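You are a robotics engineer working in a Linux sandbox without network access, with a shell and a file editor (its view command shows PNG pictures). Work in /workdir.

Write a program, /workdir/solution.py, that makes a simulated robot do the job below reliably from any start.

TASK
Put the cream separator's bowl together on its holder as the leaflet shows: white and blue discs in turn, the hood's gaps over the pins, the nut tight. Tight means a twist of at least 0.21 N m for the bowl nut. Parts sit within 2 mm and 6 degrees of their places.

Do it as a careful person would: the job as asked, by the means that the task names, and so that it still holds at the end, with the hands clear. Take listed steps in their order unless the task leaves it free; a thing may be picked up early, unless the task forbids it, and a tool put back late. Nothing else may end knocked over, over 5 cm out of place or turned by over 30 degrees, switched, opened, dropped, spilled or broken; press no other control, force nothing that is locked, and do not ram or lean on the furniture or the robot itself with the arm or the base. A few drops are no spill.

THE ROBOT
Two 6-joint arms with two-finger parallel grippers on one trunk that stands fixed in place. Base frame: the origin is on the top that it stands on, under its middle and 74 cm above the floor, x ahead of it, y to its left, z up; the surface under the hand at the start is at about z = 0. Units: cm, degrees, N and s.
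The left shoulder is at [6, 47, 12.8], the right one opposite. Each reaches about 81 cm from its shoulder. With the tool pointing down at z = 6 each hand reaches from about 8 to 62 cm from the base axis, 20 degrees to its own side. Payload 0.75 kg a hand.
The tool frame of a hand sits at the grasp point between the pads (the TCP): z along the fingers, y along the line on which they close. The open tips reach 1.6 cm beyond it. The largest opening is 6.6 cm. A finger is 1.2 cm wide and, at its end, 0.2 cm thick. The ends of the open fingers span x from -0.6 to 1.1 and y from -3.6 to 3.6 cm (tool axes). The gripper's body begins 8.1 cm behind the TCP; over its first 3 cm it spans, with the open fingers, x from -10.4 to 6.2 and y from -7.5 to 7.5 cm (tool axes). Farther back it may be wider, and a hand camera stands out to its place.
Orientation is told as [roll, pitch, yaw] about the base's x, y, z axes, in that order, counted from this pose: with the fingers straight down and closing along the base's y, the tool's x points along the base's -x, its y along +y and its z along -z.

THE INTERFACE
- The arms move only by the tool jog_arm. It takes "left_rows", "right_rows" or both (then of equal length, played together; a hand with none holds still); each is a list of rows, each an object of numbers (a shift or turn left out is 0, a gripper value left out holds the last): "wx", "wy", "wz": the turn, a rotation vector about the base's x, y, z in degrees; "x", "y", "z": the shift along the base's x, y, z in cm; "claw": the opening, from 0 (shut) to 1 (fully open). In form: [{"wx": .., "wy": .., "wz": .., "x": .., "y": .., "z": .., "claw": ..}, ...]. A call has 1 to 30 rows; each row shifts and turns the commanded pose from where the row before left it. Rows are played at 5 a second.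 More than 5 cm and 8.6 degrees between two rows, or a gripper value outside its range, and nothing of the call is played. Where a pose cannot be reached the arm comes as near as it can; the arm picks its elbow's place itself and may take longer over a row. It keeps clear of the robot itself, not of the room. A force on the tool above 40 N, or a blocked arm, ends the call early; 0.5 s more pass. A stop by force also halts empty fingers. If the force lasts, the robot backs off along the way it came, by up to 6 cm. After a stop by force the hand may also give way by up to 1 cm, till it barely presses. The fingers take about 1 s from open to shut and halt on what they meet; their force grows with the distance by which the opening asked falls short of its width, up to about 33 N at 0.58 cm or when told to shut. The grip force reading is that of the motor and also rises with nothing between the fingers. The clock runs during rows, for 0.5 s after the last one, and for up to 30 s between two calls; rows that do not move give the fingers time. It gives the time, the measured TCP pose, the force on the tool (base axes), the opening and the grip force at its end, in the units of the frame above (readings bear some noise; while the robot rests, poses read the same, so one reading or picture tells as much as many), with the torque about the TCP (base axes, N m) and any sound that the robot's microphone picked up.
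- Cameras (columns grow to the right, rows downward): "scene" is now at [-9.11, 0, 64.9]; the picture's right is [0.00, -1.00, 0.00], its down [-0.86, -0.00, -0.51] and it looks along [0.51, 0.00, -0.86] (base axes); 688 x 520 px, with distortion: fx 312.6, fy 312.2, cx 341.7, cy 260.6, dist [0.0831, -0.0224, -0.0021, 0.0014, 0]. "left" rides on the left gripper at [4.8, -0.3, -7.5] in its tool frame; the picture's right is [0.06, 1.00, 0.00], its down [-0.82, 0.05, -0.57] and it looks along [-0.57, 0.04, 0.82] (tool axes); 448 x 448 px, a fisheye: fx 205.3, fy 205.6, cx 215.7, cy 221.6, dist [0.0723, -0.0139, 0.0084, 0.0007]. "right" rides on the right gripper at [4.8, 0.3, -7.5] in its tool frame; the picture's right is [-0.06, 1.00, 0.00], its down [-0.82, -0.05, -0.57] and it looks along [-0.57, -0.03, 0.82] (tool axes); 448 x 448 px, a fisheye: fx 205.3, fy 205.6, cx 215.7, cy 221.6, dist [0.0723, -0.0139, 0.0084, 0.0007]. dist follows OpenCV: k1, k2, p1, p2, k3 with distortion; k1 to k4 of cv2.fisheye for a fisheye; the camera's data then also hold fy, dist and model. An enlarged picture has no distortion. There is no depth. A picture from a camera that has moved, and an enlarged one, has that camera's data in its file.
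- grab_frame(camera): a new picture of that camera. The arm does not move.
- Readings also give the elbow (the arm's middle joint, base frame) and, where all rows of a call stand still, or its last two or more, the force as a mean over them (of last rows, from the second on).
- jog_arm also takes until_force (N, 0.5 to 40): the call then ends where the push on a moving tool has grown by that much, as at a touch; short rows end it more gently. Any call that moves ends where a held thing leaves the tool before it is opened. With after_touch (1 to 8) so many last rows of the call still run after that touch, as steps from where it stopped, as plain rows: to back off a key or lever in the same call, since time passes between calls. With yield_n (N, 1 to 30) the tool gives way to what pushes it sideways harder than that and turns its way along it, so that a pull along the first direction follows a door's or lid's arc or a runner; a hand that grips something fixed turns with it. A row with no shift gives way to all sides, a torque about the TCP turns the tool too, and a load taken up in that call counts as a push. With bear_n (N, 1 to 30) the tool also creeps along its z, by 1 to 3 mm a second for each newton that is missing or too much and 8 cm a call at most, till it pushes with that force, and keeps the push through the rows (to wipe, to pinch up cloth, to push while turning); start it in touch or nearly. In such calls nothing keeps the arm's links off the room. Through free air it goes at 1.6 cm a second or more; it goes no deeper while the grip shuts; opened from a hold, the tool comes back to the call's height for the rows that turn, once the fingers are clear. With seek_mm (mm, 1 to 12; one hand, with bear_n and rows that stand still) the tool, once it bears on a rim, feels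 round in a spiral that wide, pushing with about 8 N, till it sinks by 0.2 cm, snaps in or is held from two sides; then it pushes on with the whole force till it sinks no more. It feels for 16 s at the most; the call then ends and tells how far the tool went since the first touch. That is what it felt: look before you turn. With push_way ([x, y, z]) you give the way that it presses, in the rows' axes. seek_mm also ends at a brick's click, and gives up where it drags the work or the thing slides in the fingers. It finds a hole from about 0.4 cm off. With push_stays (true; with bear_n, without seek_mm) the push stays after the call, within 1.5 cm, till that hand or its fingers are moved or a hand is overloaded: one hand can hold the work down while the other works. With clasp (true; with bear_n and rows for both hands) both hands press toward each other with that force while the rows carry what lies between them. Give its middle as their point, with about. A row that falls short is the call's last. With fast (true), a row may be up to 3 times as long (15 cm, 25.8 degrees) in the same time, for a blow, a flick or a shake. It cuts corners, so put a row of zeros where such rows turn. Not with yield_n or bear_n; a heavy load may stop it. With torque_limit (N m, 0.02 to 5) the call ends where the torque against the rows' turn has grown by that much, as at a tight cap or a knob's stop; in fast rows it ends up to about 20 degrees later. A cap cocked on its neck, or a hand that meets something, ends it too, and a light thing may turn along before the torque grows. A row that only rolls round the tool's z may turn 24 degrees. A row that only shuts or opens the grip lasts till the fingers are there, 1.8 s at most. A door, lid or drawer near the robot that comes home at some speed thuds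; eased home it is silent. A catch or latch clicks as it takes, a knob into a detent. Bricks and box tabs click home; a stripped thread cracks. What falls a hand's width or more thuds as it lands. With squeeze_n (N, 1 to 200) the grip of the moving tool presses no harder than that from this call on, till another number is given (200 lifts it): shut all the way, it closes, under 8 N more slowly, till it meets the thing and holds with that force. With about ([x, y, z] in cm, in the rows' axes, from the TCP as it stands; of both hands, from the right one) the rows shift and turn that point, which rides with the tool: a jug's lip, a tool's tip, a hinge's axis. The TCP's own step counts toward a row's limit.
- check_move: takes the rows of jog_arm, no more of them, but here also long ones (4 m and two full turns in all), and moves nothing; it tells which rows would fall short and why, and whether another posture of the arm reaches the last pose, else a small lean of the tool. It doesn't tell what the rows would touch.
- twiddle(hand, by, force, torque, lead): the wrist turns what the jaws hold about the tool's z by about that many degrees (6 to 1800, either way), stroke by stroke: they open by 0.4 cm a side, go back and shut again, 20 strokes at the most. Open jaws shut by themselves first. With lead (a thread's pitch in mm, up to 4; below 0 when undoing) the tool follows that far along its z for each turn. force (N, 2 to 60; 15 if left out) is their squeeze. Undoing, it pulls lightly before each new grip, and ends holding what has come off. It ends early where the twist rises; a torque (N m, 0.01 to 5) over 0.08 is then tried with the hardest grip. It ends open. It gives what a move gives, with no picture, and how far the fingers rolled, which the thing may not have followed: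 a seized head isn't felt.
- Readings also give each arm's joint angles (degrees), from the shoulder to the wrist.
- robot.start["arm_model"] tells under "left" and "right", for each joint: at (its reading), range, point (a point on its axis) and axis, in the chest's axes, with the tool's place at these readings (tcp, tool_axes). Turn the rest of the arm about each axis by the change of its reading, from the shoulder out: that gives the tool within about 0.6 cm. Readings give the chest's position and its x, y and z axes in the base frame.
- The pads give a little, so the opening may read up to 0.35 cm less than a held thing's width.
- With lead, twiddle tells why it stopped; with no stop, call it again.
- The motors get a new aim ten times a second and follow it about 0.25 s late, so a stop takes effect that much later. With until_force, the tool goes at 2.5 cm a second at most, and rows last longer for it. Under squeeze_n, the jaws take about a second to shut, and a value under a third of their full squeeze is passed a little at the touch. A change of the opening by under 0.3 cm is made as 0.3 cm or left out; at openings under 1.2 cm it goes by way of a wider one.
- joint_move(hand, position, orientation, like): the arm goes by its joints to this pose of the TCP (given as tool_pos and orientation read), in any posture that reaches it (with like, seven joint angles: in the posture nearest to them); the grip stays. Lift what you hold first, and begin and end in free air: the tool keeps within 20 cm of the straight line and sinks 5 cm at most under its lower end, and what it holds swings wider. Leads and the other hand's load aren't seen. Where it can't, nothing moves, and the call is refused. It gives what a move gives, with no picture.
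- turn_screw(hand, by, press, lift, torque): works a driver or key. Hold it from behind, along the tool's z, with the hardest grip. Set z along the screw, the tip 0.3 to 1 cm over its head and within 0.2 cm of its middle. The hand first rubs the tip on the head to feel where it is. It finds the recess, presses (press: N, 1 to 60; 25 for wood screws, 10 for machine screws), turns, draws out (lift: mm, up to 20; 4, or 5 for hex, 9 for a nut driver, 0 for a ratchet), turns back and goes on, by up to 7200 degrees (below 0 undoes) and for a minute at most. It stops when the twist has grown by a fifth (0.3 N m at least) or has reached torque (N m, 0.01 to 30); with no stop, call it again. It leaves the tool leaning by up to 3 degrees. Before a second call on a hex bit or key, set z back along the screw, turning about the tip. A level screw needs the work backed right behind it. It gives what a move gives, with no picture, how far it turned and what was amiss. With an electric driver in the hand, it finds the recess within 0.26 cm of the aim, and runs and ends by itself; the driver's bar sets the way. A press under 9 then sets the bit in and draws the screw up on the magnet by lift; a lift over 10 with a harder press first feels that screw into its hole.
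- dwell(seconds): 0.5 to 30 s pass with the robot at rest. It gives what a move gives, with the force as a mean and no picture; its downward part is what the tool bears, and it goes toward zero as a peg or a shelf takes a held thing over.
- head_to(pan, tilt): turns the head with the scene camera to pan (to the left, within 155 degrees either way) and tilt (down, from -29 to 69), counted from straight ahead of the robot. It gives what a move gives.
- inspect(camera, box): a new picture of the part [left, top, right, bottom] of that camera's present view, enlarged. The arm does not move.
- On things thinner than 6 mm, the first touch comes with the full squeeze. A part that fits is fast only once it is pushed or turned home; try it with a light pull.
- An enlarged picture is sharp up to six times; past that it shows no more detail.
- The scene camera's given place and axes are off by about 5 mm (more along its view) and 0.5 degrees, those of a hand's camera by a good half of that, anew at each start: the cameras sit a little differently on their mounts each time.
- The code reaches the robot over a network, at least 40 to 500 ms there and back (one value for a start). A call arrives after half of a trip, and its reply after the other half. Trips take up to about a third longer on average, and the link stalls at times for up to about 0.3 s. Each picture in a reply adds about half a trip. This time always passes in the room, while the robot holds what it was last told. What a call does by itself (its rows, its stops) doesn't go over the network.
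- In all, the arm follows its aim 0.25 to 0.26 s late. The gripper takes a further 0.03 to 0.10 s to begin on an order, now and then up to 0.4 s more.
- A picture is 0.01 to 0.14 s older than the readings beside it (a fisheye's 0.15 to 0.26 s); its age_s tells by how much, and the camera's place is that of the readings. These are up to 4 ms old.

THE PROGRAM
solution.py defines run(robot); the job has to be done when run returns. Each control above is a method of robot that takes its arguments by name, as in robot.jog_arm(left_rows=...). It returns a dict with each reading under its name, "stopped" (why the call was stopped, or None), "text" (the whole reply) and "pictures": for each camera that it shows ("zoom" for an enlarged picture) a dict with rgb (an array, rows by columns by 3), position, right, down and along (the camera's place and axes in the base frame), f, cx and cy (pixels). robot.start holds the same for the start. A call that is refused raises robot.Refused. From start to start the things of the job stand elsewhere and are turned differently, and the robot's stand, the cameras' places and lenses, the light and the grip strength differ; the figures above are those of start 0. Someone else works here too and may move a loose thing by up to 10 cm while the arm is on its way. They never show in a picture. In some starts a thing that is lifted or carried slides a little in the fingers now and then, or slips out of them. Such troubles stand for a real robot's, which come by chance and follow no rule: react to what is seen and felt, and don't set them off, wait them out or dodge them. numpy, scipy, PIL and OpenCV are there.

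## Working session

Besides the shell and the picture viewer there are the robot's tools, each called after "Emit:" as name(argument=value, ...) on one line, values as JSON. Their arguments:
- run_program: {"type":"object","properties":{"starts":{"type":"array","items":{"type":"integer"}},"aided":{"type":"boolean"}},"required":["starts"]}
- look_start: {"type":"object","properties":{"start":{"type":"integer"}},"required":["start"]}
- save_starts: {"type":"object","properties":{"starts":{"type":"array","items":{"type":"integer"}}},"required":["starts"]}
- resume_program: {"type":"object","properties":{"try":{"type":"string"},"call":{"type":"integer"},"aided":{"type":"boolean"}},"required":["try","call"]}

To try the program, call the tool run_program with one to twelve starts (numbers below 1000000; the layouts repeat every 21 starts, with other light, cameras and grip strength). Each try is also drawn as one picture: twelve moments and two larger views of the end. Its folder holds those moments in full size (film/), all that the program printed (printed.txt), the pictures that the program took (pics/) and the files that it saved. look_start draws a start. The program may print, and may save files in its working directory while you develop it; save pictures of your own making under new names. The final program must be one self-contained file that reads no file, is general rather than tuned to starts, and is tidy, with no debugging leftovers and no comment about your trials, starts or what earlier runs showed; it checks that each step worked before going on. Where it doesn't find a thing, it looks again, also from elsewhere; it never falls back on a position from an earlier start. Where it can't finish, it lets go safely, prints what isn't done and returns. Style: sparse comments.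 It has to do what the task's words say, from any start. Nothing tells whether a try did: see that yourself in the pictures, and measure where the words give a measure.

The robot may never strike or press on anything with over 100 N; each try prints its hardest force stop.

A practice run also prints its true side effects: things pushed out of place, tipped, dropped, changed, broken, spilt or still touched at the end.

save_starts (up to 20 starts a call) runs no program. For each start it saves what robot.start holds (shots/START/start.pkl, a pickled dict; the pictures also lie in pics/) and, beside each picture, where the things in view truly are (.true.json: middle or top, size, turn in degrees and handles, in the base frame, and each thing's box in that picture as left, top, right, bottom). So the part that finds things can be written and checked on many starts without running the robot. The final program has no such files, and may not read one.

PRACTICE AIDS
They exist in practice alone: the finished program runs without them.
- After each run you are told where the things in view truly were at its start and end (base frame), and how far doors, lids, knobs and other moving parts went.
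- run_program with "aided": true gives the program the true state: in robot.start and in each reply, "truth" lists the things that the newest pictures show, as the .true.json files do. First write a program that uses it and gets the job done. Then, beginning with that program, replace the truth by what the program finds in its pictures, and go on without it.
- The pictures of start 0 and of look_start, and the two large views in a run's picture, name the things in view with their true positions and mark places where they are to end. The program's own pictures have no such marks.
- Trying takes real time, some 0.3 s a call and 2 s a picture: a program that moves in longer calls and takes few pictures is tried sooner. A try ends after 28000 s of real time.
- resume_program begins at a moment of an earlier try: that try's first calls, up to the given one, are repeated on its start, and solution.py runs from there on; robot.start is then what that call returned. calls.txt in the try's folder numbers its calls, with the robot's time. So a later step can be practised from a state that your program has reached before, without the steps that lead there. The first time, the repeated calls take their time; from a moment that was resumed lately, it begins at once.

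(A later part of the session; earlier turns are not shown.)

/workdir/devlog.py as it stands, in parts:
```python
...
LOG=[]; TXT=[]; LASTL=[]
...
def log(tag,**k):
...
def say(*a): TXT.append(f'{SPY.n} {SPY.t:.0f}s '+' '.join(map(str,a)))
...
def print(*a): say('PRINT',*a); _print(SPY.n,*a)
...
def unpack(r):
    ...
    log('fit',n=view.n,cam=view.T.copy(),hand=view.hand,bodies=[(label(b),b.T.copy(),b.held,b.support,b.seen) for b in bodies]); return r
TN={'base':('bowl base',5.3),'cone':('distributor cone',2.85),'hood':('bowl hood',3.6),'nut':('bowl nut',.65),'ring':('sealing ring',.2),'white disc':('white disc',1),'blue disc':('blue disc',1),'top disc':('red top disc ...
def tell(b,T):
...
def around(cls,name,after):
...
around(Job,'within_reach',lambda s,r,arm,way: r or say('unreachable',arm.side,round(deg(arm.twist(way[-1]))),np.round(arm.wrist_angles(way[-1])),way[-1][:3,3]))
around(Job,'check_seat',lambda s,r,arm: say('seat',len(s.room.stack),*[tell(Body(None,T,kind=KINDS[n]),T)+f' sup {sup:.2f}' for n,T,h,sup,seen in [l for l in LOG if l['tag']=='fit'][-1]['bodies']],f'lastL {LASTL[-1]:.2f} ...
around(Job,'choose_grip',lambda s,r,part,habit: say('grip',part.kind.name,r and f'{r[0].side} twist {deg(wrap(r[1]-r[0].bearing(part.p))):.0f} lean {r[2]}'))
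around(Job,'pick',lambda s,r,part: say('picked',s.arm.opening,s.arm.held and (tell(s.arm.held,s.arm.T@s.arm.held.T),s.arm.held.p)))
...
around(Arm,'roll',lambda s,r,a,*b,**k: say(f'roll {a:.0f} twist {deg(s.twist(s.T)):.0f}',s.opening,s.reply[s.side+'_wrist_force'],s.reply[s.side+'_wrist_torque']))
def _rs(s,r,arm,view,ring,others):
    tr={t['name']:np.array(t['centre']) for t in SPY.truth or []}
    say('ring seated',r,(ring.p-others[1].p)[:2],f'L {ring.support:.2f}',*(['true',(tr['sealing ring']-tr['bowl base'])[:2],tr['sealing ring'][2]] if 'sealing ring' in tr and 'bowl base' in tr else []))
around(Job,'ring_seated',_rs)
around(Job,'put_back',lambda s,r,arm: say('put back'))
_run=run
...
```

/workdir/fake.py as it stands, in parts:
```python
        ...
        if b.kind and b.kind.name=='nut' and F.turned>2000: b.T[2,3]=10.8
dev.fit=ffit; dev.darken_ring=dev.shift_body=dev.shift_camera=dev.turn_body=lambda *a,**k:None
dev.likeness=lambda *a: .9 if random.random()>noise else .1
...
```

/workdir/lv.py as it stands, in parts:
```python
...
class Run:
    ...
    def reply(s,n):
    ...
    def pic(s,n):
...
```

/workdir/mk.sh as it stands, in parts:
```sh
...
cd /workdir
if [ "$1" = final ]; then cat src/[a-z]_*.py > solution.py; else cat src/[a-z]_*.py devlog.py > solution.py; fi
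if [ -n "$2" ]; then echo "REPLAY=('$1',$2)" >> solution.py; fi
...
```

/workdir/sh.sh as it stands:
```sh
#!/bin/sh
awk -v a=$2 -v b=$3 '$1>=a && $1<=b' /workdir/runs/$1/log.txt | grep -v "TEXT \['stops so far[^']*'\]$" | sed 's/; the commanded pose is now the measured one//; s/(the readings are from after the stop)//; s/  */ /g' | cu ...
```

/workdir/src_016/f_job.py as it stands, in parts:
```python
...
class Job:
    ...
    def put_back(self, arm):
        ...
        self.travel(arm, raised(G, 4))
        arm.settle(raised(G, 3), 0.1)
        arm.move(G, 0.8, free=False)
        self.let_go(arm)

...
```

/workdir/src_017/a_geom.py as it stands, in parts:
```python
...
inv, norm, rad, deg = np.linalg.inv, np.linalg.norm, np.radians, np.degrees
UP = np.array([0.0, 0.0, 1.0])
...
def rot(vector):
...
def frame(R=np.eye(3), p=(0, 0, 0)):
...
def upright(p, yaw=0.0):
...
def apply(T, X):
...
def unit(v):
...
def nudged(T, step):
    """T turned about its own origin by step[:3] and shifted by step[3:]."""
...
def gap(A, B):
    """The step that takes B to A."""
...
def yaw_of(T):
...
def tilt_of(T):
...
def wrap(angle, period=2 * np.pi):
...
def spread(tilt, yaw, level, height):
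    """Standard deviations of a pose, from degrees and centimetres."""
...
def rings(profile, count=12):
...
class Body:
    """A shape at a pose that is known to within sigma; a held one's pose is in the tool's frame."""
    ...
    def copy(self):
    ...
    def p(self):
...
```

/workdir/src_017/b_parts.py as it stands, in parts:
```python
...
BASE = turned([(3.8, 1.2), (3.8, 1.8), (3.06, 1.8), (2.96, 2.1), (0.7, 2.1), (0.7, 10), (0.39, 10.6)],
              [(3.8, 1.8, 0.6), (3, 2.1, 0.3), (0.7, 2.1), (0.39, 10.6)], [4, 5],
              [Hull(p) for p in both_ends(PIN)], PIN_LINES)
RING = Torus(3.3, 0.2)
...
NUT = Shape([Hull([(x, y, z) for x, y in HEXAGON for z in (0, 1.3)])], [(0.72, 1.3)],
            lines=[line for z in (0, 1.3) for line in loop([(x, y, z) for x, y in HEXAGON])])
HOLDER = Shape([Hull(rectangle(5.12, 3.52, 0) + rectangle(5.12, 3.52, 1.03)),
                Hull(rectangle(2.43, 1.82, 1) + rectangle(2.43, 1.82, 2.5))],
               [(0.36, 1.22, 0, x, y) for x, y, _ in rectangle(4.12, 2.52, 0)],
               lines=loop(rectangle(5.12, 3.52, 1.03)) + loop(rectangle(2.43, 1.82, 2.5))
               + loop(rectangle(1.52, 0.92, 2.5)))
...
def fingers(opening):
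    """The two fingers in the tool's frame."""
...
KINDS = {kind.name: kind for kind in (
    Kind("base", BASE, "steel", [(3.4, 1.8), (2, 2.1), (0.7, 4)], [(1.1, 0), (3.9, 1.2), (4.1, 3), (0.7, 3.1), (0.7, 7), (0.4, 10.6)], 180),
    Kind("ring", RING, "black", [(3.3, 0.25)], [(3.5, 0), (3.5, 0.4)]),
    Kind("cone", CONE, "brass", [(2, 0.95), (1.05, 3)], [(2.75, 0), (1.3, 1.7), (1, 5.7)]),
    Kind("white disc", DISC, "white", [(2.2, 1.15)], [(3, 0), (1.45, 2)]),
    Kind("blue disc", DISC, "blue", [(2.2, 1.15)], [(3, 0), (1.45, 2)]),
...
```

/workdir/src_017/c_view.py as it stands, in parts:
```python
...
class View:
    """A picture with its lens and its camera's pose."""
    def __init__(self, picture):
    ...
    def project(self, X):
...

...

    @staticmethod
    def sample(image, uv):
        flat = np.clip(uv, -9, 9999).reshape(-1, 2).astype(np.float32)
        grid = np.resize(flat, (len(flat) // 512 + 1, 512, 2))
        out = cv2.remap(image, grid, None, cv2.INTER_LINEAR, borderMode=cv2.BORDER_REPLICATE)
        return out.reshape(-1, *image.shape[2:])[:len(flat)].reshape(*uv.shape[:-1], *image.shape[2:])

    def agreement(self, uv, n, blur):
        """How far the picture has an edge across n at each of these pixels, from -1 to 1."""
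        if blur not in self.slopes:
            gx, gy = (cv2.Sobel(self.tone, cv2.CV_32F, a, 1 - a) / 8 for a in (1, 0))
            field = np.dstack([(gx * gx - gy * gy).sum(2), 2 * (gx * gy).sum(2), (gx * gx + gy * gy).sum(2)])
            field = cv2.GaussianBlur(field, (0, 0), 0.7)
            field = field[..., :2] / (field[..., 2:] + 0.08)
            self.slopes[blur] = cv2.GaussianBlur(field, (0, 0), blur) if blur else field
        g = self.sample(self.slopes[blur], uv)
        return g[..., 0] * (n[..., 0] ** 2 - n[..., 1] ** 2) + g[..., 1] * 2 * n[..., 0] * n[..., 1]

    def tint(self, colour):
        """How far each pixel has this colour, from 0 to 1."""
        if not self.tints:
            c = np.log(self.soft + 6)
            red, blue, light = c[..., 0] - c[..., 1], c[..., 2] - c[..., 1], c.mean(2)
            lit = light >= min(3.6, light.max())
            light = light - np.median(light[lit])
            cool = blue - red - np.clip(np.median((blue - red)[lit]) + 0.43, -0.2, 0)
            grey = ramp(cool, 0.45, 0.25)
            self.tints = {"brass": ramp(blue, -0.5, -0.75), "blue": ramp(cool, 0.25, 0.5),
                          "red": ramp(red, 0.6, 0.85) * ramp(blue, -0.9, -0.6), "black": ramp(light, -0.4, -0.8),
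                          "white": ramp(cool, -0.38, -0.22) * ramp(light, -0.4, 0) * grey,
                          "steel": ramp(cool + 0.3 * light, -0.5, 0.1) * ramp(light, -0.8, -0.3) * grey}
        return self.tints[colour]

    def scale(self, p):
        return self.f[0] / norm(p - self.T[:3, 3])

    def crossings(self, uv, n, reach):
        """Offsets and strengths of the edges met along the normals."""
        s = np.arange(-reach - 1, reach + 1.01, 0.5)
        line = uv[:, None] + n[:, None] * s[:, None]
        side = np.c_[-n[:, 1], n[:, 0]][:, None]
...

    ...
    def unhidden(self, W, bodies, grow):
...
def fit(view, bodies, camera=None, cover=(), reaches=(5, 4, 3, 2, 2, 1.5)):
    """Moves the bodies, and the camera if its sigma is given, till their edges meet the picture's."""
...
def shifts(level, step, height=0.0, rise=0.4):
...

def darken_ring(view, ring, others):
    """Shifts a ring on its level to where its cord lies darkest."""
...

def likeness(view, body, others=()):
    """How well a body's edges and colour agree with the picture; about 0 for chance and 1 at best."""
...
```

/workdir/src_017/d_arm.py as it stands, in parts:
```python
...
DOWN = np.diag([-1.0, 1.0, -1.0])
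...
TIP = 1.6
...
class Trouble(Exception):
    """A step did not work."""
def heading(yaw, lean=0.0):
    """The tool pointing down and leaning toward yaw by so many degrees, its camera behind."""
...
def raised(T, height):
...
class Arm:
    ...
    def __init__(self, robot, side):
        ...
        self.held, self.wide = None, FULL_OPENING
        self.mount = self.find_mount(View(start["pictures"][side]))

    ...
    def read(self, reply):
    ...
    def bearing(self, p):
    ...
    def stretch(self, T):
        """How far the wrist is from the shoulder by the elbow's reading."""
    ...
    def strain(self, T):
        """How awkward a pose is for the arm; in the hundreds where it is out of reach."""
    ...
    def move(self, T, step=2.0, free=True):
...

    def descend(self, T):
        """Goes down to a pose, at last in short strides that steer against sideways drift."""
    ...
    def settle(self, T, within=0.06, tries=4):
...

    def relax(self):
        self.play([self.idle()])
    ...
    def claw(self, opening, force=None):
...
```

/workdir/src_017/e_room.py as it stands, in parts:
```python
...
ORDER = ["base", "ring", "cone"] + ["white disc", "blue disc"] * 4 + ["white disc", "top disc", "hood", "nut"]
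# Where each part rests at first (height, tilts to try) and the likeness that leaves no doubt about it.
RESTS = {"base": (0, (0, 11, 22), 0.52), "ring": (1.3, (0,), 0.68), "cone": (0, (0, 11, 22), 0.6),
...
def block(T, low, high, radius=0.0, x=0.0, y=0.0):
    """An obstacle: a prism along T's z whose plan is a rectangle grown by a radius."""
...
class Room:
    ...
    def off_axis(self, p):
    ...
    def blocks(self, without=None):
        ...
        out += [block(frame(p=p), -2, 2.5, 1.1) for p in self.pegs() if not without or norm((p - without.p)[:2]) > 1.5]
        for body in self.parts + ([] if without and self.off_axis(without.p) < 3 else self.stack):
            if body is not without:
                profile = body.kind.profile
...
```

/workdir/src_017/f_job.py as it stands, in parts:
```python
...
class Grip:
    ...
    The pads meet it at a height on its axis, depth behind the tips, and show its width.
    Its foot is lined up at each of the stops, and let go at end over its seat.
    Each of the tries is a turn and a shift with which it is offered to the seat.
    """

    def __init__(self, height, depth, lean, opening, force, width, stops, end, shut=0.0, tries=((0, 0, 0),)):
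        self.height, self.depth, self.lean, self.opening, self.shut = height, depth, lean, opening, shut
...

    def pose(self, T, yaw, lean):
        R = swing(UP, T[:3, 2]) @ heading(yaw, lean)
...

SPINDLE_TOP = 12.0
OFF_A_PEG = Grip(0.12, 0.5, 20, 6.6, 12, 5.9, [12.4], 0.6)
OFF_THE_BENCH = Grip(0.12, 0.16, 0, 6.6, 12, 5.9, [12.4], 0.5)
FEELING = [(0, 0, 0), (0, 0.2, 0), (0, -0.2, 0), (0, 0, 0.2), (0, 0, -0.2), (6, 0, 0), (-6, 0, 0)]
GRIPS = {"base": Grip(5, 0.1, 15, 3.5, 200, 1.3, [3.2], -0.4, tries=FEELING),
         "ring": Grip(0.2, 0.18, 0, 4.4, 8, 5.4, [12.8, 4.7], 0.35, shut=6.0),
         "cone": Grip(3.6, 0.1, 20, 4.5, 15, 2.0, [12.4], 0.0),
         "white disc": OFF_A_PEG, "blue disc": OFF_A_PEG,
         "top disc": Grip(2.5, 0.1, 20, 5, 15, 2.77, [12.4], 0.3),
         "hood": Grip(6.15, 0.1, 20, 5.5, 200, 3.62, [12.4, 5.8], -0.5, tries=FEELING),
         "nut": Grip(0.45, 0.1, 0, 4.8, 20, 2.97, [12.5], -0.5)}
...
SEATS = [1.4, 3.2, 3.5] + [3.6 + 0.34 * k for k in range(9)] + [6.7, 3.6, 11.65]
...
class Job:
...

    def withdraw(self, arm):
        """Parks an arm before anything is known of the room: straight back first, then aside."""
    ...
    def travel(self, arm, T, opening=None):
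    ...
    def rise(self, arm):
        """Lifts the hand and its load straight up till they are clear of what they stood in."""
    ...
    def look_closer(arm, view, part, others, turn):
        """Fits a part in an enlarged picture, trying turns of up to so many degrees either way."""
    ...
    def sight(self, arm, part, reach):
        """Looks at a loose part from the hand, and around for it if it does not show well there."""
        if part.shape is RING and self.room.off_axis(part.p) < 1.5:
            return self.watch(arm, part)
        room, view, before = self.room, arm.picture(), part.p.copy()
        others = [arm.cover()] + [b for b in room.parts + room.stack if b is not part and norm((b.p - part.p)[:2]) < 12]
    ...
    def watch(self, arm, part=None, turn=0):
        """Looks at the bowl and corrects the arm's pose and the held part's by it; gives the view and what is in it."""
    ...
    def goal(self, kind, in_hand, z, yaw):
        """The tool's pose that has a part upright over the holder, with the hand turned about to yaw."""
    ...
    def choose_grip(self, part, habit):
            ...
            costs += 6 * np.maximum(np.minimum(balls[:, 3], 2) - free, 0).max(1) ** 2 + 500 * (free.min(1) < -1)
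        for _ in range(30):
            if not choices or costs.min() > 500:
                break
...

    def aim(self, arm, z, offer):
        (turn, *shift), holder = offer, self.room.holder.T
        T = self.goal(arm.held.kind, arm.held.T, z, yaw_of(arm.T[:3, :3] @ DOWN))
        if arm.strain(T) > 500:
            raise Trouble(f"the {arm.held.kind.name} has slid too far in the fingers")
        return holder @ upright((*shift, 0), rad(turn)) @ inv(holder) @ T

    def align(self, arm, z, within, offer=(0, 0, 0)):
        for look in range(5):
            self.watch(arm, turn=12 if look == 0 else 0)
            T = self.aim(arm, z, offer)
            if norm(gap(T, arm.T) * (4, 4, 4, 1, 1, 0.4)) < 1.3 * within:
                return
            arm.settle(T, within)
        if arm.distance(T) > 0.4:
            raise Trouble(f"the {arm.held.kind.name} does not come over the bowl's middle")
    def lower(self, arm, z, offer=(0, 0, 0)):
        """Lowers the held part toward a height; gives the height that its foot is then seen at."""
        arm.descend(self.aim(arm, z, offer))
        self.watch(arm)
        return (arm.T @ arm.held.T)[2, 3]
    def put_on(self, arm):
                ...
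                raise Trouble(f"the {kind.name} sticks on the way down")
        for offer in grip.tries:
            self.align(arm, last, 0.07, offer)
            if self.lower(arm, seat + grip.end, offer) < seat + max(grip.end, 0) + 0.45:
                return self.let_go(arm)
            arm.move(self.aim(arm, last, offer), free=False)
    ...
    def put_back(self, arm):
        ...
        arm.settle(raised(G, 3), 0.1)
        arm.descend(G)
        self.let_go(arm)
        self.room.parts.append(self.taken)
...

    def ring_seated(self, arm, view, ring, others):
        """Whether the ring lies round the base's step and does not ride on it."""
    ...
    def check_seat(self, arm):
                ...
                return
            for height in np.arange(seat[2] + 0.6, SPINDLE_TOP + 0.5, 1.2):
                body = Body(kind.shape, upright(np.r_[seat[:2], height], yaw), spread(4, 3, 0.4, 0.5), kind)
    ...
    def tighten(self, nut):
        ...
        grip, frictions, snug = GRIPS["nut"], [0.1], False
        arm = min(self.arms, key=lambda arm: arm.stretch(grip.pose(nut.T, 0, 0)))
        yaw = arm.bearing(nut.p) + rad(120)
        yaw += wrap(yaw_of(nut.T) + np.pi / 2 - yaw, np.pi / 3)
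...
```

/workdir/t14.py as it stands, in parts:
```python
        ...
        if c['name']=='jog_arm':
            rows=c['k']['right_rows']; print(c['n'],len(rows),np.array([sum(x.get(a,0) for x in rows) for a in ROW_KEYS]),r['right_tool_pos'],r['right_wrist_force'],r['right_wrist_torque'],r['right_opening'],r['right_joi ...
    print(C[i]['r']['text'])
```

View /workdir/pics/a.png

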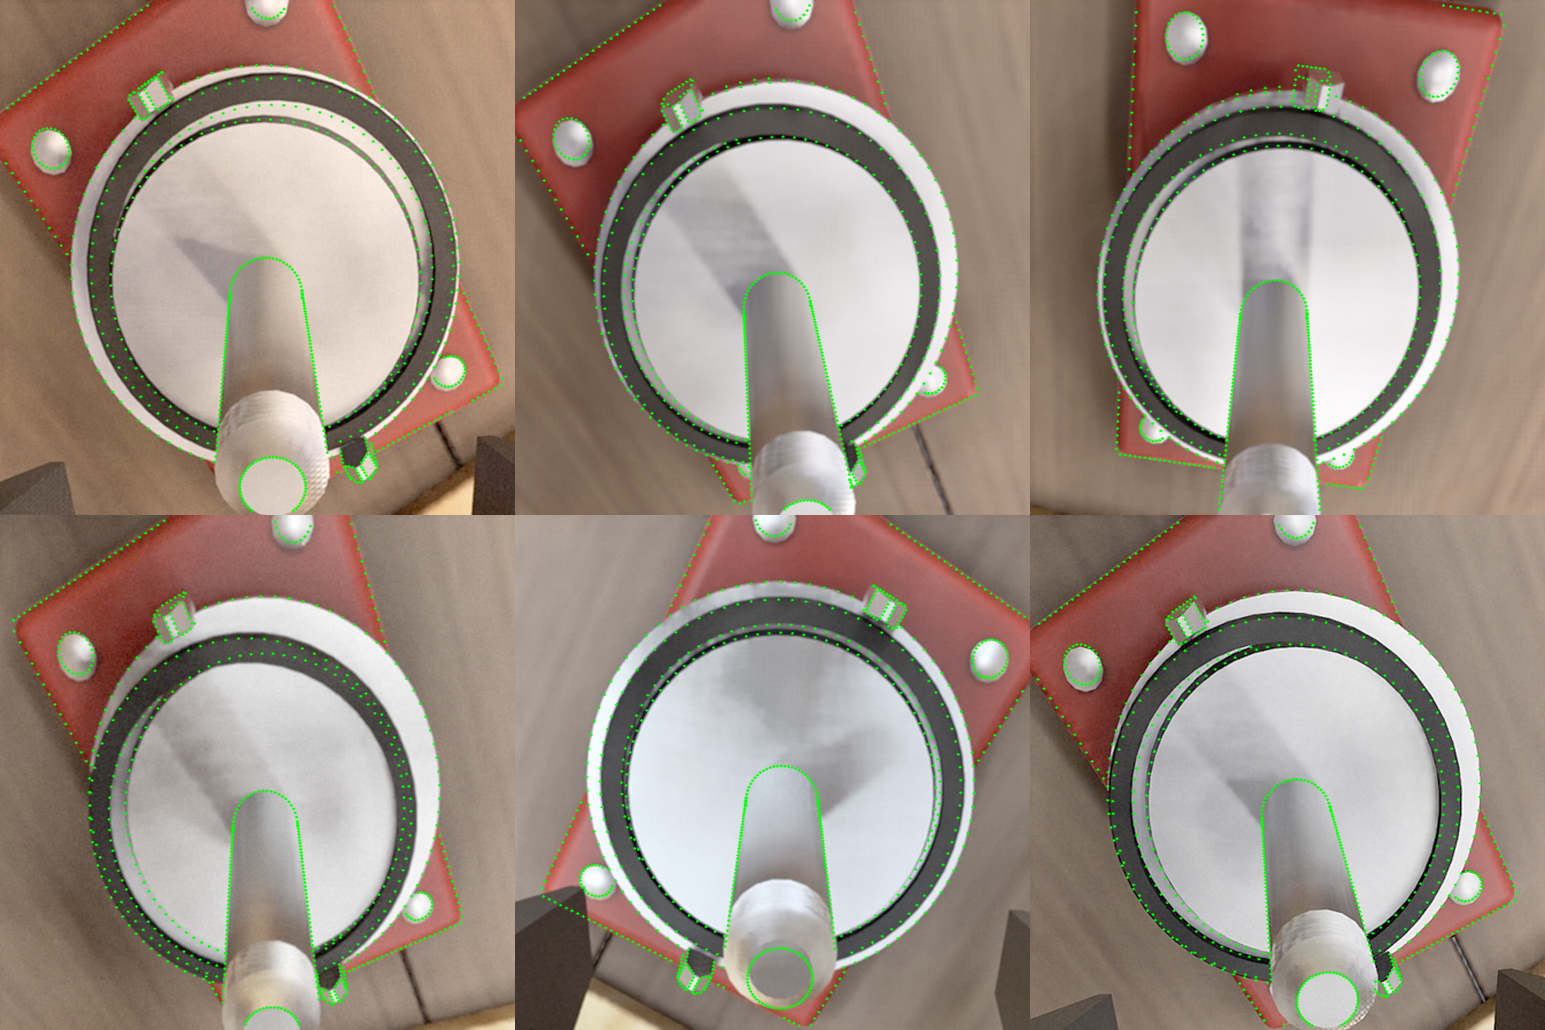

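```bash
cd /workdir && export OMP_NUM_THREADS=1 && ./sh.sh 017_start56 150 180 200 | grep -v TEXT; python3 rp.py src_017 017_start56 177 156 | grep -v "^end" | sed 's/ fr \[[^]]*\]//; s/ lead \[[^]]*\]//' | tail -16; python3 lv.py 017_start56 3 1.0 -172 -175 -186
```

```text
150 250s ring seated False [ 0.2 -0.12] L 0.45 true [ 0.1 -0.1] 3.4
150 250s seat 1 ring s0.00 L0.00 [26.45 -5.5 11.9 ] y72 t18.2 true [26.5, -5.0, 3.4] err [-0.1 -0.54 8.69] y-19 t0 sup 0.36 lastL 0.21
150 250s PRINT Setback: the ring is not in its seat
152 254s claw 4.4 4.3 0.0
153 254s grip ring right twist 6 lean 10
155 257s watch#155 seen 298 sup 0.85 jump 0.4 [-0.14 -0.19 -0.03]
155 257s sight 2.5 ring s0.91 L0.91 [26.58 -4.98 3.33] y71 t15.2 true [26.5, -5.0, 3.4] err [0.07 0.07 0.12] y-19 t0
156 257s grip ring right twist 6 lean 10
162 266s watch#162 seen 393 sup 0.78 jump 0.3 [ 0.1 -0.14 0.05]
162 266s sight 0.8 ring s0.91 L0.91 [26.58 -4.98 3.33] y71 t15.2 true [26.5, -5.0, 3.4] err [0.07 0.07 0.12] y-19 t0
165 271s picked 4.26 None
165 271s PRINT Setback: the fingers do not come round the ring
167 273s claw 4.4 4.29 0.0
169 275s grip ring right twist -24 lean 10
171 278s watch#171 seen 305 sup 0.83 jump 0.1 [-0.21 -0.15 -0.04]
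171 278s sight 2.5 ring s0.91 L0.91 [26.58 -4.98 3.33] y71 t15.2 true [26.5, -5.1, 3.4] err [0.07 0.17 0.12] y-19 t0
172 278s grip ring right twist -24 lean 10
177 287s picked 4.3 None
177 287s PRINT Setback: the right arm was stopped: stopped in row 7 (right hand): the force on the tool passed its limit at 54 N 
179 289s claw 4.4 4.3 0.0
158 r 2 d [-0.01 -0.24 +0.08 -0.07 +0.42 +0.04] miss [+0.10 -0.01 -0.62 +0.03 +0.08 +0.01] sag [+0.05 +0.28 -0.33 +0.09 +0.00 +0.09] err [-0.01 +0.24 +0.32]
159 r 2 d [+0.10 -0.01 -0.62 +0.03 +0.08 +0.01] miss [-0.10 +0.16 +0.10 -0.10 -0.08 -0.36] sag [+0.01 +0.35 -0.28 +0.07 -0.04 -0.07] err [+0.11 -0.05 -0.18]
160 r 2 d [-0.10 +0.16 +0.10 -0.10 -0.08 -0.36] miss [-0.10 +0.17 -0.88 +0.04 +0.91 +0.16] sag [-0.04 +0.43 -0.90 +0.08 +0.60 +0.00] err [+0.08 +0.01 +0.32]
161 r 9 d [ -1.95  +1.01 +15.18  -0.69 -16.05  +1.37] miss [-0.07 +0.03 +1.04 -0.09 -0.66 +0.33] sag [-0.07 +0.44 -0.17 +0.05 +0.14 +0.15] err [-0.06 -0.34 -0.52]
163 r 3 d [+0.15 -0.18 +1.52 -0.03 -0.76 +0.56] miss [+0.15 +0.61 +0.20 -0.00 +0.30 +0.05] sag [-0.00 +0.87 -0.08 +0.04 +0.27 +0.17] err [-0.21 -0.22 -0.59]
164 r 3 d [+0.15 +0.61 +0.20 -0.00 +0.30 +0.05] miss [+0.04 +0.69 +0.04 +0.20 +0.42 -0.35] sag [+0.02 +1.35 -0.06 +0.14 +0.46 +0.01] err [-0.18 -0.21 -0.59]
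165 r 2 d [+0.04 +0.69 +0.04 +0.20 +0.42 -0.35] miss [+0.01 +0.38 +0.53 -0.14 -0.25 -0.15] sag [+0.02 +1.52 +0.31 +0.07 +0.35 -0.05] err [-0.07 -0.24 -0.56]
165 Setback: the fingers do not come round the ring
168 r 9 d [ -0.00  -4.64 -10.90  +0.62 +15.31  -2.77] miss [+0.09 -1.15 -0.25 -0.25 -0.49 +0.14] sag [+0.03 +0.72 +0.20 -0.04 +0.13 +0.01] err [+0.10 +0.23 +1.08]
170 r 8 d [ +3.73  +3.94  -6.71  -4.72  +3.20 +32.70] miss [-0.12 -0.46 -0.15 -0.11 -0.07 +0.22] sag [-0.02 +0.51 +0.13 -0.09 +0.10 +0.11] err [+0.15 +0.02 +0.47]
173 r 2 d [-0.38 -0.24 +0.33 -0.14 -0.94 +0.21] miss [+0.05 -0.20 -0.38 +0.11 -0.28 -0.18] sag [-0.00 +0.42 -0.04 -0.04 -0.03 +0.03] err [+0.00 +0.26 +0.34]
174 r 2 d [+0.05 -0.20 -0.38 +0.11 -0.28 -0.18] miss [-0.06 -0.10 +0.24 -0.03 -0.01 +0.10] sag [-0.03 +0.38 +0.07 -0.05 -0.03 +0.07] err [+0.03 -0.11 -0.04]
175 r 2 d [-0.06 -0.10 +0.24 -0.03 -0.01 +0.10] miss [-0.07 +0.20 -0.72 +0.14 +0.33 +0.07] sag [-0.06 +0.46 -0.44 +0.01 +0.12 +0.11] err [+0.06 +0.15 +0.19]
176 r 2 d [-0.07 +0.20 -0.72 +0.14 +0.33 +0.07] miss [-0.04 -0.02 +0.01 -0.01 +0.12 -0.33] sag [-0.08 +0.46 -0.43 +0.00 +0.17 -0.04] err [+0.02 -0.06 +0.02]
177 r 9 d [ -1.79  +0.73 +16.22  -0.97 -16.70  +2.46] miss [-1.36 +4.59 +8.98 +0.82 -8.69 +0.99] sag [-0.08 +0.46 -0.43 +0.00 +0.17 -0.04] err [+0.06 -1.86 -8.46]
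177 Setback: the right arm was stopped: stopped in row 7 (right hand): the force on the tool passed its limit at 54 N (the readings are from after the stop); the commanded pose is now the measured one
```

```bash
cd /workdir && ./sh.sh 017_start32 20 48 220 | grep -v "TEXT\|CHECK" | head -30; ./sh.sh 017_start44 283 312 200 | grep -v TEXT
```

```text
20 52s unreachable left -139 [ 65. 143.] [12.4 35.17 6.48]
21 52s unreachable left -130 [ 64. 140.] [12.42 35.24 6.48]
22 52s unreachable left -131 [ 68. 152.] [12.68 35.19 6.48]
23 52s unreachable left -139 [ 69. 153.] [12.65 35.08 6.48]
24 52s unreachable left -122 [ 68. 151.] [12.69 35.31 6.47]
25 52s unreachable left -147 [ 66. 146.] [12.37 35.11 6.48]
26 52s unreachable left -148 [ 71. 154.] [12.6 34.98 6.48]
27 52s unreachable left -156 [ 72. 155.] [12.54 34.88 6.47]
28 52s unreachable left -113 [ 67. 151.] [12.69 35.42 6.45]
29 52s unreachable left -156 [ 67. 148.] [12.33 35.05 6.47]
30 52s unreachable left -121 [ 63. 137.] [12.43 35.32 6.47]
31 52s unreachable left -138 [ 62. 127.] [12.16 35.26 6.43]
32 52s unreachable left -165 [ 73. 157.] [12.46 34.8 6.45]
33 52s unreachable left -147 [ 63. 133.] [12.15 35.24 6.43]
34 52s unreachable left -128 [ 61. 122.] [12.17 35.29 6.43]
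35 52s unreachable left -105 [ 67. 150.] [12.66 35.53 6.42]
36 52s unreachable left -111 [ 62. 135.] [12.43 35.39 6.46]
37 52s unreachable left -119 [ 60. 116.] [12.17 35.32 6.43]
37 52s grip base None
37 52s picked 6.6 None
37 52s PRINT Setback: the base lies out of reach
39 58s claw 6.6 6.6 0.0
284 449s watch#284 seen 253 sup 0.45 jump 0.1 [-0.01 -0.08 0.01] | held blue disc s0.85 L0.84 [25.51 -5.52 12.47] y12 t0.3 true [26.8, -5.0, 13.7] err [-1.29 -0.53 -0.23] y-71 t1
289 455s watch#289 seen 237 sup 0.45 jump 0.1 [-0. -0.06 0.01] | held blue disc s0.89 L0.85 [25.23 -5.72 12.48] y12 t0.1 true [26.5, -5.2, 13.7] err [-1.27 -0.52 -0.22] y-71 t1
295 465s watch#295 seen 325 sup 0.69 jump 0.1 [-0. -0.07 0.02] | held blue disc s0.89 L0.85 [24.83 -5.77 5.36] y12 t0.6 true [26.5, -5.1, 5.0] err [-1.67 -0.68 1.36] y-83 t4
295 465s lowered to 5.22 (0, 0, 0): None [0.2, 2.4, 4.9]
295 465s PRINT Setback: the blue disc has left the fingers
299 470s claw 6.6 6.6 0.1
301 472s watch#301 seen 274 sup 0.80 jump 0.3 [-0.16 -0.13 0.12]
301 472s seat 7 blue disc s0.00 L0.00 [25.23 -5.71 4.57] y12 t0.5 true [26.5, -5.0, 5.6] err [-1.27 -0.71 -0.03] y-81 t0 sup 0.79 lastL 0.81
302 472s grip white disc right twist -9 lean 20
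304 477s sight 2.5 white disc s0.97 L0.92 [26.76 8.56 2.24] y0 t0.7 true [28.2, 8.8, 3.0] err [-1.45 -0.25 0.24] y-86 t0
305 477s grip white disc right twist -10 lean 20
308 482s sight 0.8 white disc s0.79 L0.73 [26.7 8.59 2.28] y0 t1.2 true [28.2, 8.8, 3.0] err [-1.52 -0.22 0.28] y-86 t0
312 488s claw 0.0 5.84 12.7
```

```bash
cd /workdir && ./sh.sh 017_start32 8 22 330 | grep -v "TEXT" | head -12; echo ...; ./sh.sh 017_start32 37 110 200 | grep -v "TEXT\|CHECK\|watch" | cut -c1-170 | awk '/unreachable/{n++; if(n%6) next} {print}' | head -40; grep -c unreachable runs/016_start32/log.txt; grep "grip base" runs/016_start32/log.txt
```

```text
11 13s survey 0 [ 21.96 -10.14 0. ] base 0.72 [14.3 34.4 0.3] ring 0.87 [ 19.4 -56.8 1.3] cone 0.75 [35.4 32.3 -0. ] hood 0.86 [ 31.8 -59.5 0.7] nut 0.88 [ 41.2 -54.6 0. ] 15
14 33s calibrated right [ 0.29 -0.98 1.1 0.94 -2.58 3.06] [('holder', 0.78, 244), ('board', 0.91, 228), ('board', 0.82, 67)] 90.7
19 52s calibrated left [ 0.06 -0.45 0.75 0.3 -2.66 -1.44] [('holder', 0.82, 233), ('board', 1.0, 67), ('board', 0.95, 250)] 90.4
20 52s CHECK left hand would fall short: row 21, 22 (row 21: the arm would meet the robot's body; short by 3.8 cm and 0.0 degrees; no clear posture reaches the last pose from here)
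20 52s unreachable left -139 [ 65. 143.] [12.4 35.17 6.48]
21 52s CHECK left hand would fall short: row 20, 21 (row 20: the arm would meet the robot's body; short by 4.1 cm and 0.0 degrees; no clear posture reaches the last pose from here)
21 52s unreachable left -130 [ 64. 140.] [12.42 35.24 6.48]
22 52s CHECK left hand would fall short: row 20, 21 (row 20: the arm would meet the robot's body; short by 4.0 cm and 0.0 degrees; no clear posture reaches the last pose from here)
22 52s unreachable left -131 [ 68. 152.] [12.68 35.19 6.48]
...
37 52s grip base None
37 52s picked 6.6 None
37 52s PRINT Setback: the base lies out of reach
39 58s claw 6.6 6.6 0.0
49 70s survey 0 [ 21.96 -10.14 0. ] ring 0.87 [ 19.4 -56.8 1.3] cone 0.75 [35.4 32.3 -0. ] hood 0.86 [ 31.8 -59.5 0.7] nut 0.88 [ 41.2 -54.6 0. ] base 0.51 [14.3 34.4 0.3
57 76s survey 25 [ 21.96 -10.14 0. ] ring 0.87 [ 19.4 -56.8 1.3] cone 0.75 [35.4 32.3 -0. ] hood 0.86 [ 31.8 -59.5 0.7] nut 0.88 [ 41.2 -54.6 0. ] base 0.51 [14.3 34.4 0.
65 82s survey -25 [ 21.96 -10.14 0. ] ring 0.87 [ 19.4 -56.8 1.3] cone 0.75 [35.4 32.3 -0. ] hood 0.86 [ 31.8 -59.5 0.7] nut 0.88 [ 41.2 -54.6 0. ] base 0.55 [14.2 34.2 0
66 82s grip base left twist 177 lean 35
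70 100s sight 2.5 base s0.70 L0.67 [14.77 34.41 0.16] y68 t22.1 true [12.3, 35.0, 5.2] err [ 0.62 0.16 -0.13] y-112 t22
71 100s grip base left twist 175 lean 35
76 107s sight 0.8 base s0.74 L0.71 [14.71 34.49 0.14] y68 t22.2 true [12.3, 35.0, 5.2] err [ 0.55 0.24 -0.15] y-112 t22
78 110s claw 0.0 1.27 23.7
81 112s picked 1.27 ('base s0.62 L0.67 [14.75 34.48 4.03] y68 t22.8 true [12.3, 35.1, 9.1] err [ 0.56 0.17 -0.18] y-112 t23', array([3.13, 0.02, 5.58]))
94 134s lowered to 1.00 (0, 0, 0): 1.4 [0.9, -1.4, 3.7]
96 137s claw 3.5 3.48 0.2
99 139s seat 1 base s0.00 L0.00 [ 22.16 -10.26 1.27] y-89 t0.2 true [21.6, -10.1, 6.7] err [ 0.56 -0.14 -0.13] y91 t0 sup 0.65 lastL 0.68
100 139s grip ring right twist -4 lean 0
104 154s sight 2.5 ring s0.81 L0.78 [ 19.45 -55.97 0.99] y0 t1.8 true [18.9, -56.5, 1.5] err [ 0.55 0.53 -0.31] y-105 t0
105 154s grip ring right twist -6 lean 0
108 158s sight 0.8 ring s0.80 L0.79 [ 19.4 -55.96 1.07] y0 t1.2 true [18.9, -56.5, 1.5] err [ 0.49 0.54 -0.23] y-105 t0
26
27 54s grip base left twist -173 lean 35
32 66s grip base left twist -175 lean 35
50 89s grip base left twist 178 lean 35
59 91s grip base left twist 178 lean 25
```

```bash
cd /workdir && export OMP_NUM_THREADS=1 && python3 - <<'EOF'
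def sub(path, a, b, n=1):
    s=open(path).read()
    assert s.count(a)==n, (path, a, s.count(a))
    open(path,'w').write(s.replace(a,b))
def between(path,a,b,new):
    s=open(path).read(); i=s.index(a); j=s.index(b,i); open(path,'w').write(s[:i]+new+s[j:])
C,D,E,F='src/c_view.py','src/d_arm.py','src/e_room.py','src/f_job.py'
between(C,'def darken_ring','def likeness','''def shift_ring(view, ring, others, steps):
    """Shifts a ring to where the picture gets lighter all round its outer edge."""
    outside, inside = (apply(ring.T, rings([(RING.radius + r, RING.cord)], 48)) for r in (0.32, 0.08))
    seen = view.unhidden(outside + UP * RING.cord, others, 0.3)
    outside, inside = (view.sample(view.tone, view.project(W + steps[:, None, 3:])).mean(2) for W in (outside, inside))
    ring.T = nudged(ring.T, steps[(np.minimum(outside - inside, 4) @ seen).argmax()])


''')
between(D,'    def descend(self','    def relax(self)','''    def settle(self, T, within=0.06, tries=4, height=1.0):
        for _ in range(tries):
            if self.distance(T, height) < within:
                break
            self.move(T)

    def distance(self, T, height=1.0):
        """How far the tool is from a pose; height is the weight of the vertical part."""
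        return norm(gap(T, self.T) * (6, 6, 6, 1, 1, height))

''')
sub(F,'''        arm.descend(self.aim(arm, z, offer))
''','''        T = self.aim(arm, z, offer)
        arm.move(T, np.clip(arm.distance(T) / 5, 0.4, 1.5), free=False)
''')
sub(F,'''        arm.descend(G)
''','''        arm.move(G, 0.8, free=False)
''')
sub(F,'''            if norm(gap(T, arm.T) * (4, 4, 4, 1, 1, 0.4)) < 1.3 * within:
                return
            arm.settle(T, within)
''','''            if norm(gap(T, arm.T) * (4, 4, 4, 1, 1, 0.3)) < 1.3 * within:
                return
            arm.settle(T, within, height=0.3)
''')
sub(F,'''FEELING = [(0, 0, 0), (0, 0.2, 0), (0, -0.2, 0), (0, 0, 0.2), (0, 0, -0.2), (6, 0, 0), (-6, 0, 0)]
''','''STEP_TOP = 3.5
FEELING = [(0, 0, 0), (0, 1.5, 0), (0, -1.5, 0), (1.5, 0, 0), (-1.5, 0, 0), (0, 0, 6), (0, 0, -6)]
''')
sub(F,'''    Each of the tries is a turn and a shift with which it is offered to the seat.''','''    Each of the tries is a turn about its grip, in the holder's axes, with which it is offered to the seat.''')
sub(F,'''[12.8, 4.7], 0.35''','''[12.8, 4.9], 0.4''')
sub(F,'''[12.4, 5.8], -0.5''','''[12.4, 5.5], -0.5''')
between(F,'    def aim(self','    def align(self','''    def aim(self, arm, z, offer):
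        held, holder = arm.held, self.room.holder
        T = self.goal(held.kind, held.T, z, yaw_of(arm.T[:3, :3] @ DOWN))
        if arm.strain(T) > 500:
            raise Trouble(f"the {held.kind.name} has slid too far in the fingers")
        pivot = raised(holder.T, z + held.grip.height)
        return pivot @ frame(rot(rad(offer))) @ inv(pivot) @ T

''')
sub(F,'''        for offer in grip.tries:
            self.align(arm, last, 0.07, offer)
            if self.lower(arm, seat + grip.end, offer) < seat + max(grip.end, 0) + 0.45:
''','''        for count, offer in enumerate(grip.tries):
            self.align(arm, last, 0.07, offer)
            if self.lower(arm, seat + grip.end, offer) < seat + max(grip.end, 0) + grip.slack + 0.04 * count:
''')
sub(F,'''    Its foot is lined up at each of the stops, and let go at end over its seat.
''','''    Its foot is lined up at each of the stops, and let go at end over its seat if it lags by less than slack.
''')
between(F,'    def __init__(self, height, depth','    def pose(self, T, yaw','''    def __init__(self, height, depth, lean, opening, force, width, stops, end, shut=0.0, slack=0.45, tries=((0, 0, 0),)):
        self.height, self.depth, self.lean, self.opening, self.shut = height, depth, lean, opening, shut
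        self.force, self.width, self.stops, self.end, self.slack = force, width, stops, end, slack
        self.tries = [(0, 0, 0), *tries]

''')
sub(F,'''-0.5, tries=FEELING),''','''-0.5, slack=0.27, tries=FEELING),''')
sub(F,'''        for _ in range(30):
            if not choices''','''        for _ in range(80):
            if not choices''')
sub(F,'''        if part.shape is RING and self.room.off_axis(part.p) < 1.5:
            return self.watch(arm, part)
''','')
between(F,'    def ring_seated(self','            for height in np.arange(seat[2] + 0.6','''    @staticmethod
    def see_ring(arm, view, ring, others):
        """Finds a ring that lies round the spindle, and places it as if the base stood right in the holder's middle."""
        holder, base, cover = others
        view, base.sigma = arm.enlarged(view, apply(ring.T, ring.kind.bulk)), spread(0, 1, 0.15, 0)
        fit(view, [holder, base], spread(0.2, 0.2, 0.12, 0.2), [cover], (10, 8, 6, 4, 3, 2))
        shift_ring(view, ring, others, shifts(2.4, 0.1))
        shift_ring(view, ring, others, shifts(0.12, 0.02))
        ring.support = likeness(view, ring, others)
        ring.T[:2, 3] += (holder.p - base.p)[:2]

    def ease_ring(self, ring):
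        """Spreads the fingers inside a ring that rides on the base's step, and so pushes it off into its seat."""
        middle, grip = self.room.holder.p, GRIPS["ring"]
        arm, way = self.nearest(middle), unit((middle - ring.p) * (1, 1, 0))
        R = heading(arm.bearing(middle) + wrap(np.arctan2(way[0], -way[1]) - arm.bearing(middle), np.pi))
        G = frame(R, middle + 0.12 * way + UP * (STEP_TOP - 0.15) - R @ (0.25, 0, TIP))
        self.travel(arm, raised(G, 10), 3)
        arm.settle(raised(G, 9.5), 0.2)
        arm.move(raised(G, 1.5))
        self.watch(arm, ring)
        arm.settle(raised(G, 1.2), 0.1, height=0.3)
        arm.move(G, 0.4, free=False)
        arm.claw(grip.width)
        arm.claw(grip.opening)
        self.rise(arm)

    def seated(self, arm, view, part, others, play):
        """Fits a part that ought to be in its seat; tells whether it is."""
        if part.shape is RING:
            self.see_ring(arm, view, part, others)
            return part.support > 0.3 and self.room.off_axis(part.p) < play
        height = part.p[2]
        fit(view, [part], None, others, (3, 2, 2, 1.5))
        shown = likeness(view, part, others) > 0.35
        if shown and part.kind.period:
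            self.look_closer(arm, view, part, others, 30 if part.shape is NUT else 10)
            shown = part.support > 0.5
        part.support = likeness(view, part, others)
        return shown and part.p[2] < height + 0.5 and self.room.off_axis(part.p) < 0.4 and tilt_of(part.T) < 5

    def check_seat(self, arm, play=0.14):
        """Takes the part that left the fingers into the bowl if it is seen in its seat, or else looks where it lies."""
        room, kind, yaw = self.room, self.released.kind, yaw_of(self.released.T)
        seat = np.r_[room.holder.p[:2], SEATS[len(room.stack)]]
        if room.off_axis(self.released.p) < 5:
            part = Body(kind.shape, upright(seat, yaw), spread(1.5, 3, 0.15, 0.15), kind)
            view, others = self.watch(arm, part)
            others.remove(part)
            if self.seated(arm, view, part, others, play):
                part.T, part.sigma = upright(seat, yaw_of(part.T)), spread(0.2, 0.5, 0.03, 0.02)
                room.stack.append(part)
                self.released = None
                return
            if kind.shape is RING and part.support > 0.2 and play < 0.23:
                self.ease_ring(part)
                return self.check_seat(self.arm, play + 0.025)
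''')
sub(F,'''    def withdraw(self, arm):''','''    def nearest(self, p):
        """The arm that reaches a place from straight above with most ease."""
        return min(self.arms, key=lambda arm: arm.stretch(frame(DOWN, p)))

    def withdraw(self, arm):''')
sub(F,'''        arm = min(self.arms, key=lambda arm: arm.stretch(grip.pose(nut.T, 0, 0)))
''','''        arm = self.nearest(nut.p)
''')
sub(E,'''        for body in self.parts + ([] if without and self.off_axis(without.p) < 3 else self.stack):
''','''        in_bowl = without and self.stack and self.off_axis(without.p) < 3
        for body in self.parts + ([] if in_bowl else self.stack):
''')
sub(E,'''        return out

    def route''','''        return out + [block(self.holder.T, 0, SPINDLE_TOP + 0.5, 0.7)] * bool(in_bowl)

    def route''')
sub(F,'''SPINDLE_TOP = 12.0
STEP_TOP = 3.5
''','') if False else None
s=open(F).read(); s=s.replace("SPINDLE_TOP = 12.0\n","").replace("STEP_TOP = 3.5\n",""); open(F,'w').write(s)
sub(E,'''# Where each part rests''','''SPINDLE_TOP, STEP_TOP = 12.0, 3.5
# Where each part rests''')
s=open('devlog.py').read()
a=s.index('def _rs('); b=s.index("around(Job,'put_back'")
s=s[:a]+"""def _rs(s,r,arm,view,part,others,play):
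    tr={t['name']:np.array(t['centre']) for t in SPY.truth or []}
    if part.shape is RING: say('ring seated',r,(part.p-s.room.holder.p)[:2],f'L {part.support:.2f}',*(['true',(tr['sealing ring']-tr['bowl base'])[:2],tr['sealing ring'][2]] if 'sealing ring' in tr and 'bowl base' in tr else []))
    else: say('seated',r,tell(part,part.T),'sup',[l for l in LOG if l['tag']=='fit'][-1]['bodies'][0][3])
around(Job,'seated',_rs)
around(Job,'ease_ring',lambda s,r,ring: say('eased ring',s.arm.side))
"""+s[b:]
a=s.index("around(Job,'check_seat'"); b=s.index("around(Job,'choose_grip'")
s=s[:a]+s[b:]
open('devlog.py','w').write(s)
EOF
sed -i 's/dev.darken_ring=/dev.shift_ring=/' fake.py; ./mk.sh; python3 fake.py 11 0 2 2>&1 | tail -2; python3 fake.py 16 0.2 5 2>&1 | sort | uniq -c | sort -rn | head -30
cat > t28.py <<'EOF'
from lv import *
import glob,re
class A:
    def enlarged(s,v,p): return v
for d in sorted(glob.glob('runs/017_*')):
    R=Run(d.split('/')[1])
    for n in [int(l.split()[0]) for l in open(d+'/log.txt') if 'ring seated' in l][:2]:
        n=R.pic(n); F=R.fits[n]; r=unpack(R.calls[n]['r']); v=View(r['pictures']['zoom']); v.T=F[0]['cam'].copy(); v.hand=F[0]['hand']
        tr={t['name']:t for t in r['truth']}
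        W=[f for f in R.fits[R.pic(n-1)] if f['bodies'][0][0]=='holder'][-1]['bodies']
        holder=Body(HOLDER,W[0][1]); base=Body(BASE,W[1][1].copy(),spread(0,1,.15,0),KINDS['base']); c=[Body(fingers(R.reply(n)['right_opening'])[0],np.eye(4),held=True)]
        ring=Body(RING,upright((*holder.p[:2],3.2)),spread(0,0,.2,0),KINDS['ring'])
        Job.see_ring(A(),v,ring,[holder,base]+c)
        print(d[-2:],n,(ring.p-holder.p)[:2],f'{norm((ring.p-holder.p)[:2]):.2f}','true',(np.array(tr['sealing ring']['centre'])-tr['bowl base']['centre'])[:2],tr['sealing ring']['centre'][2],f'L {ring.support:.2f}')
EOF
python3 t28.py
```

```text
1811 solution.py
   nut [ 40.28 -53.83] right twist 38 lean 30 bend 30 roll 92 [-25.   4. 136.  51.  30. -94.]
11 calls 269 rows 2594 cpu 17
      5 Setback: the nut does not show on the spindle
      2 Setback: the top disc is not in its seat
      1 Setback: the white disc is not in its seat
      1 Setback: the top disc is not where it was seen
      1 Setback: the top disc does not show in the fingers
      1 Setback: the right arm was stopped: noise
      1 Setback: the left arm was stopped: noise
      1 Setback: the hood is not in its seat
      1 Setback: the cone is not in its seat
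      1 Setback: the blue disc does not show in the fingers
      1 Setback: the base does not show in the fingers
      1 16 calls 414 rows 3461 cpu 30
25 98 [-0.17 -0.03] 0.17 true [-0.2 -0.1] 3.6 L 0.42
32 146 [-0.02  0.02] 0.03 true [0.  0.1] 3.4 L 0.84
32 164 [-0.05  0.05] 0.07 true [0.  0.1] 3.4 L 0.67
37 196 [-0.02 -0.08] 0.08 true [0. 0.] 3.4 L 0.82
37 212 [-0.07 -0.05] 0.09 true [ 0.  -0.1] 3.4 L 0.73
38 103 [ 0.12 -0.  ] 0.12 true [ 0.2 -0.1] 3.4 L 0.92
38 242 [ 0.09 -0.08] 0.12 true [0.1 0. ] 3.4 L 0.88
42 100 [-0.12 -0.05] 0.13 true [-0.1  0. ] 3.4 L 0.82
44 116 [-0.14 -0.03] 0.15 true [-0.1  0. ] 3.4 L 0.85
45 104 [0.36 0.12] 0.38 true [0.3 0. ] 3.6 L 0.70
45 361 [-0.04  0.  ] 0.04 true [0. 0.] 3.4 L 0.70
49 116 [-0.08  0.08] 0.11 true [-0.1  0.1] 3.4 L 0.81
51 108 [-0.09 -0.08] 0.12 true [-0.1  0. ] 3.4 L 0.85
52 108 [0.05 0.07] 0.09 true [0.1 0. ] 3.4 L 0.87
52 160 [0.07 0.08] 0.10 true [0.1 0. ] 3.4 L 0.75
56 93 [ 0.18 -0.  ] 0.18 true [0.2 0. ] 3.5 L 0.70
56 114 [-0.01 -0.09] 0.09 true [ 0.  -0.1] 3.4 L 0.82
57 115 [-0.03 -0.1 ] 0.11 true [-0.1 -0.1] 3.4 L 0.84
```

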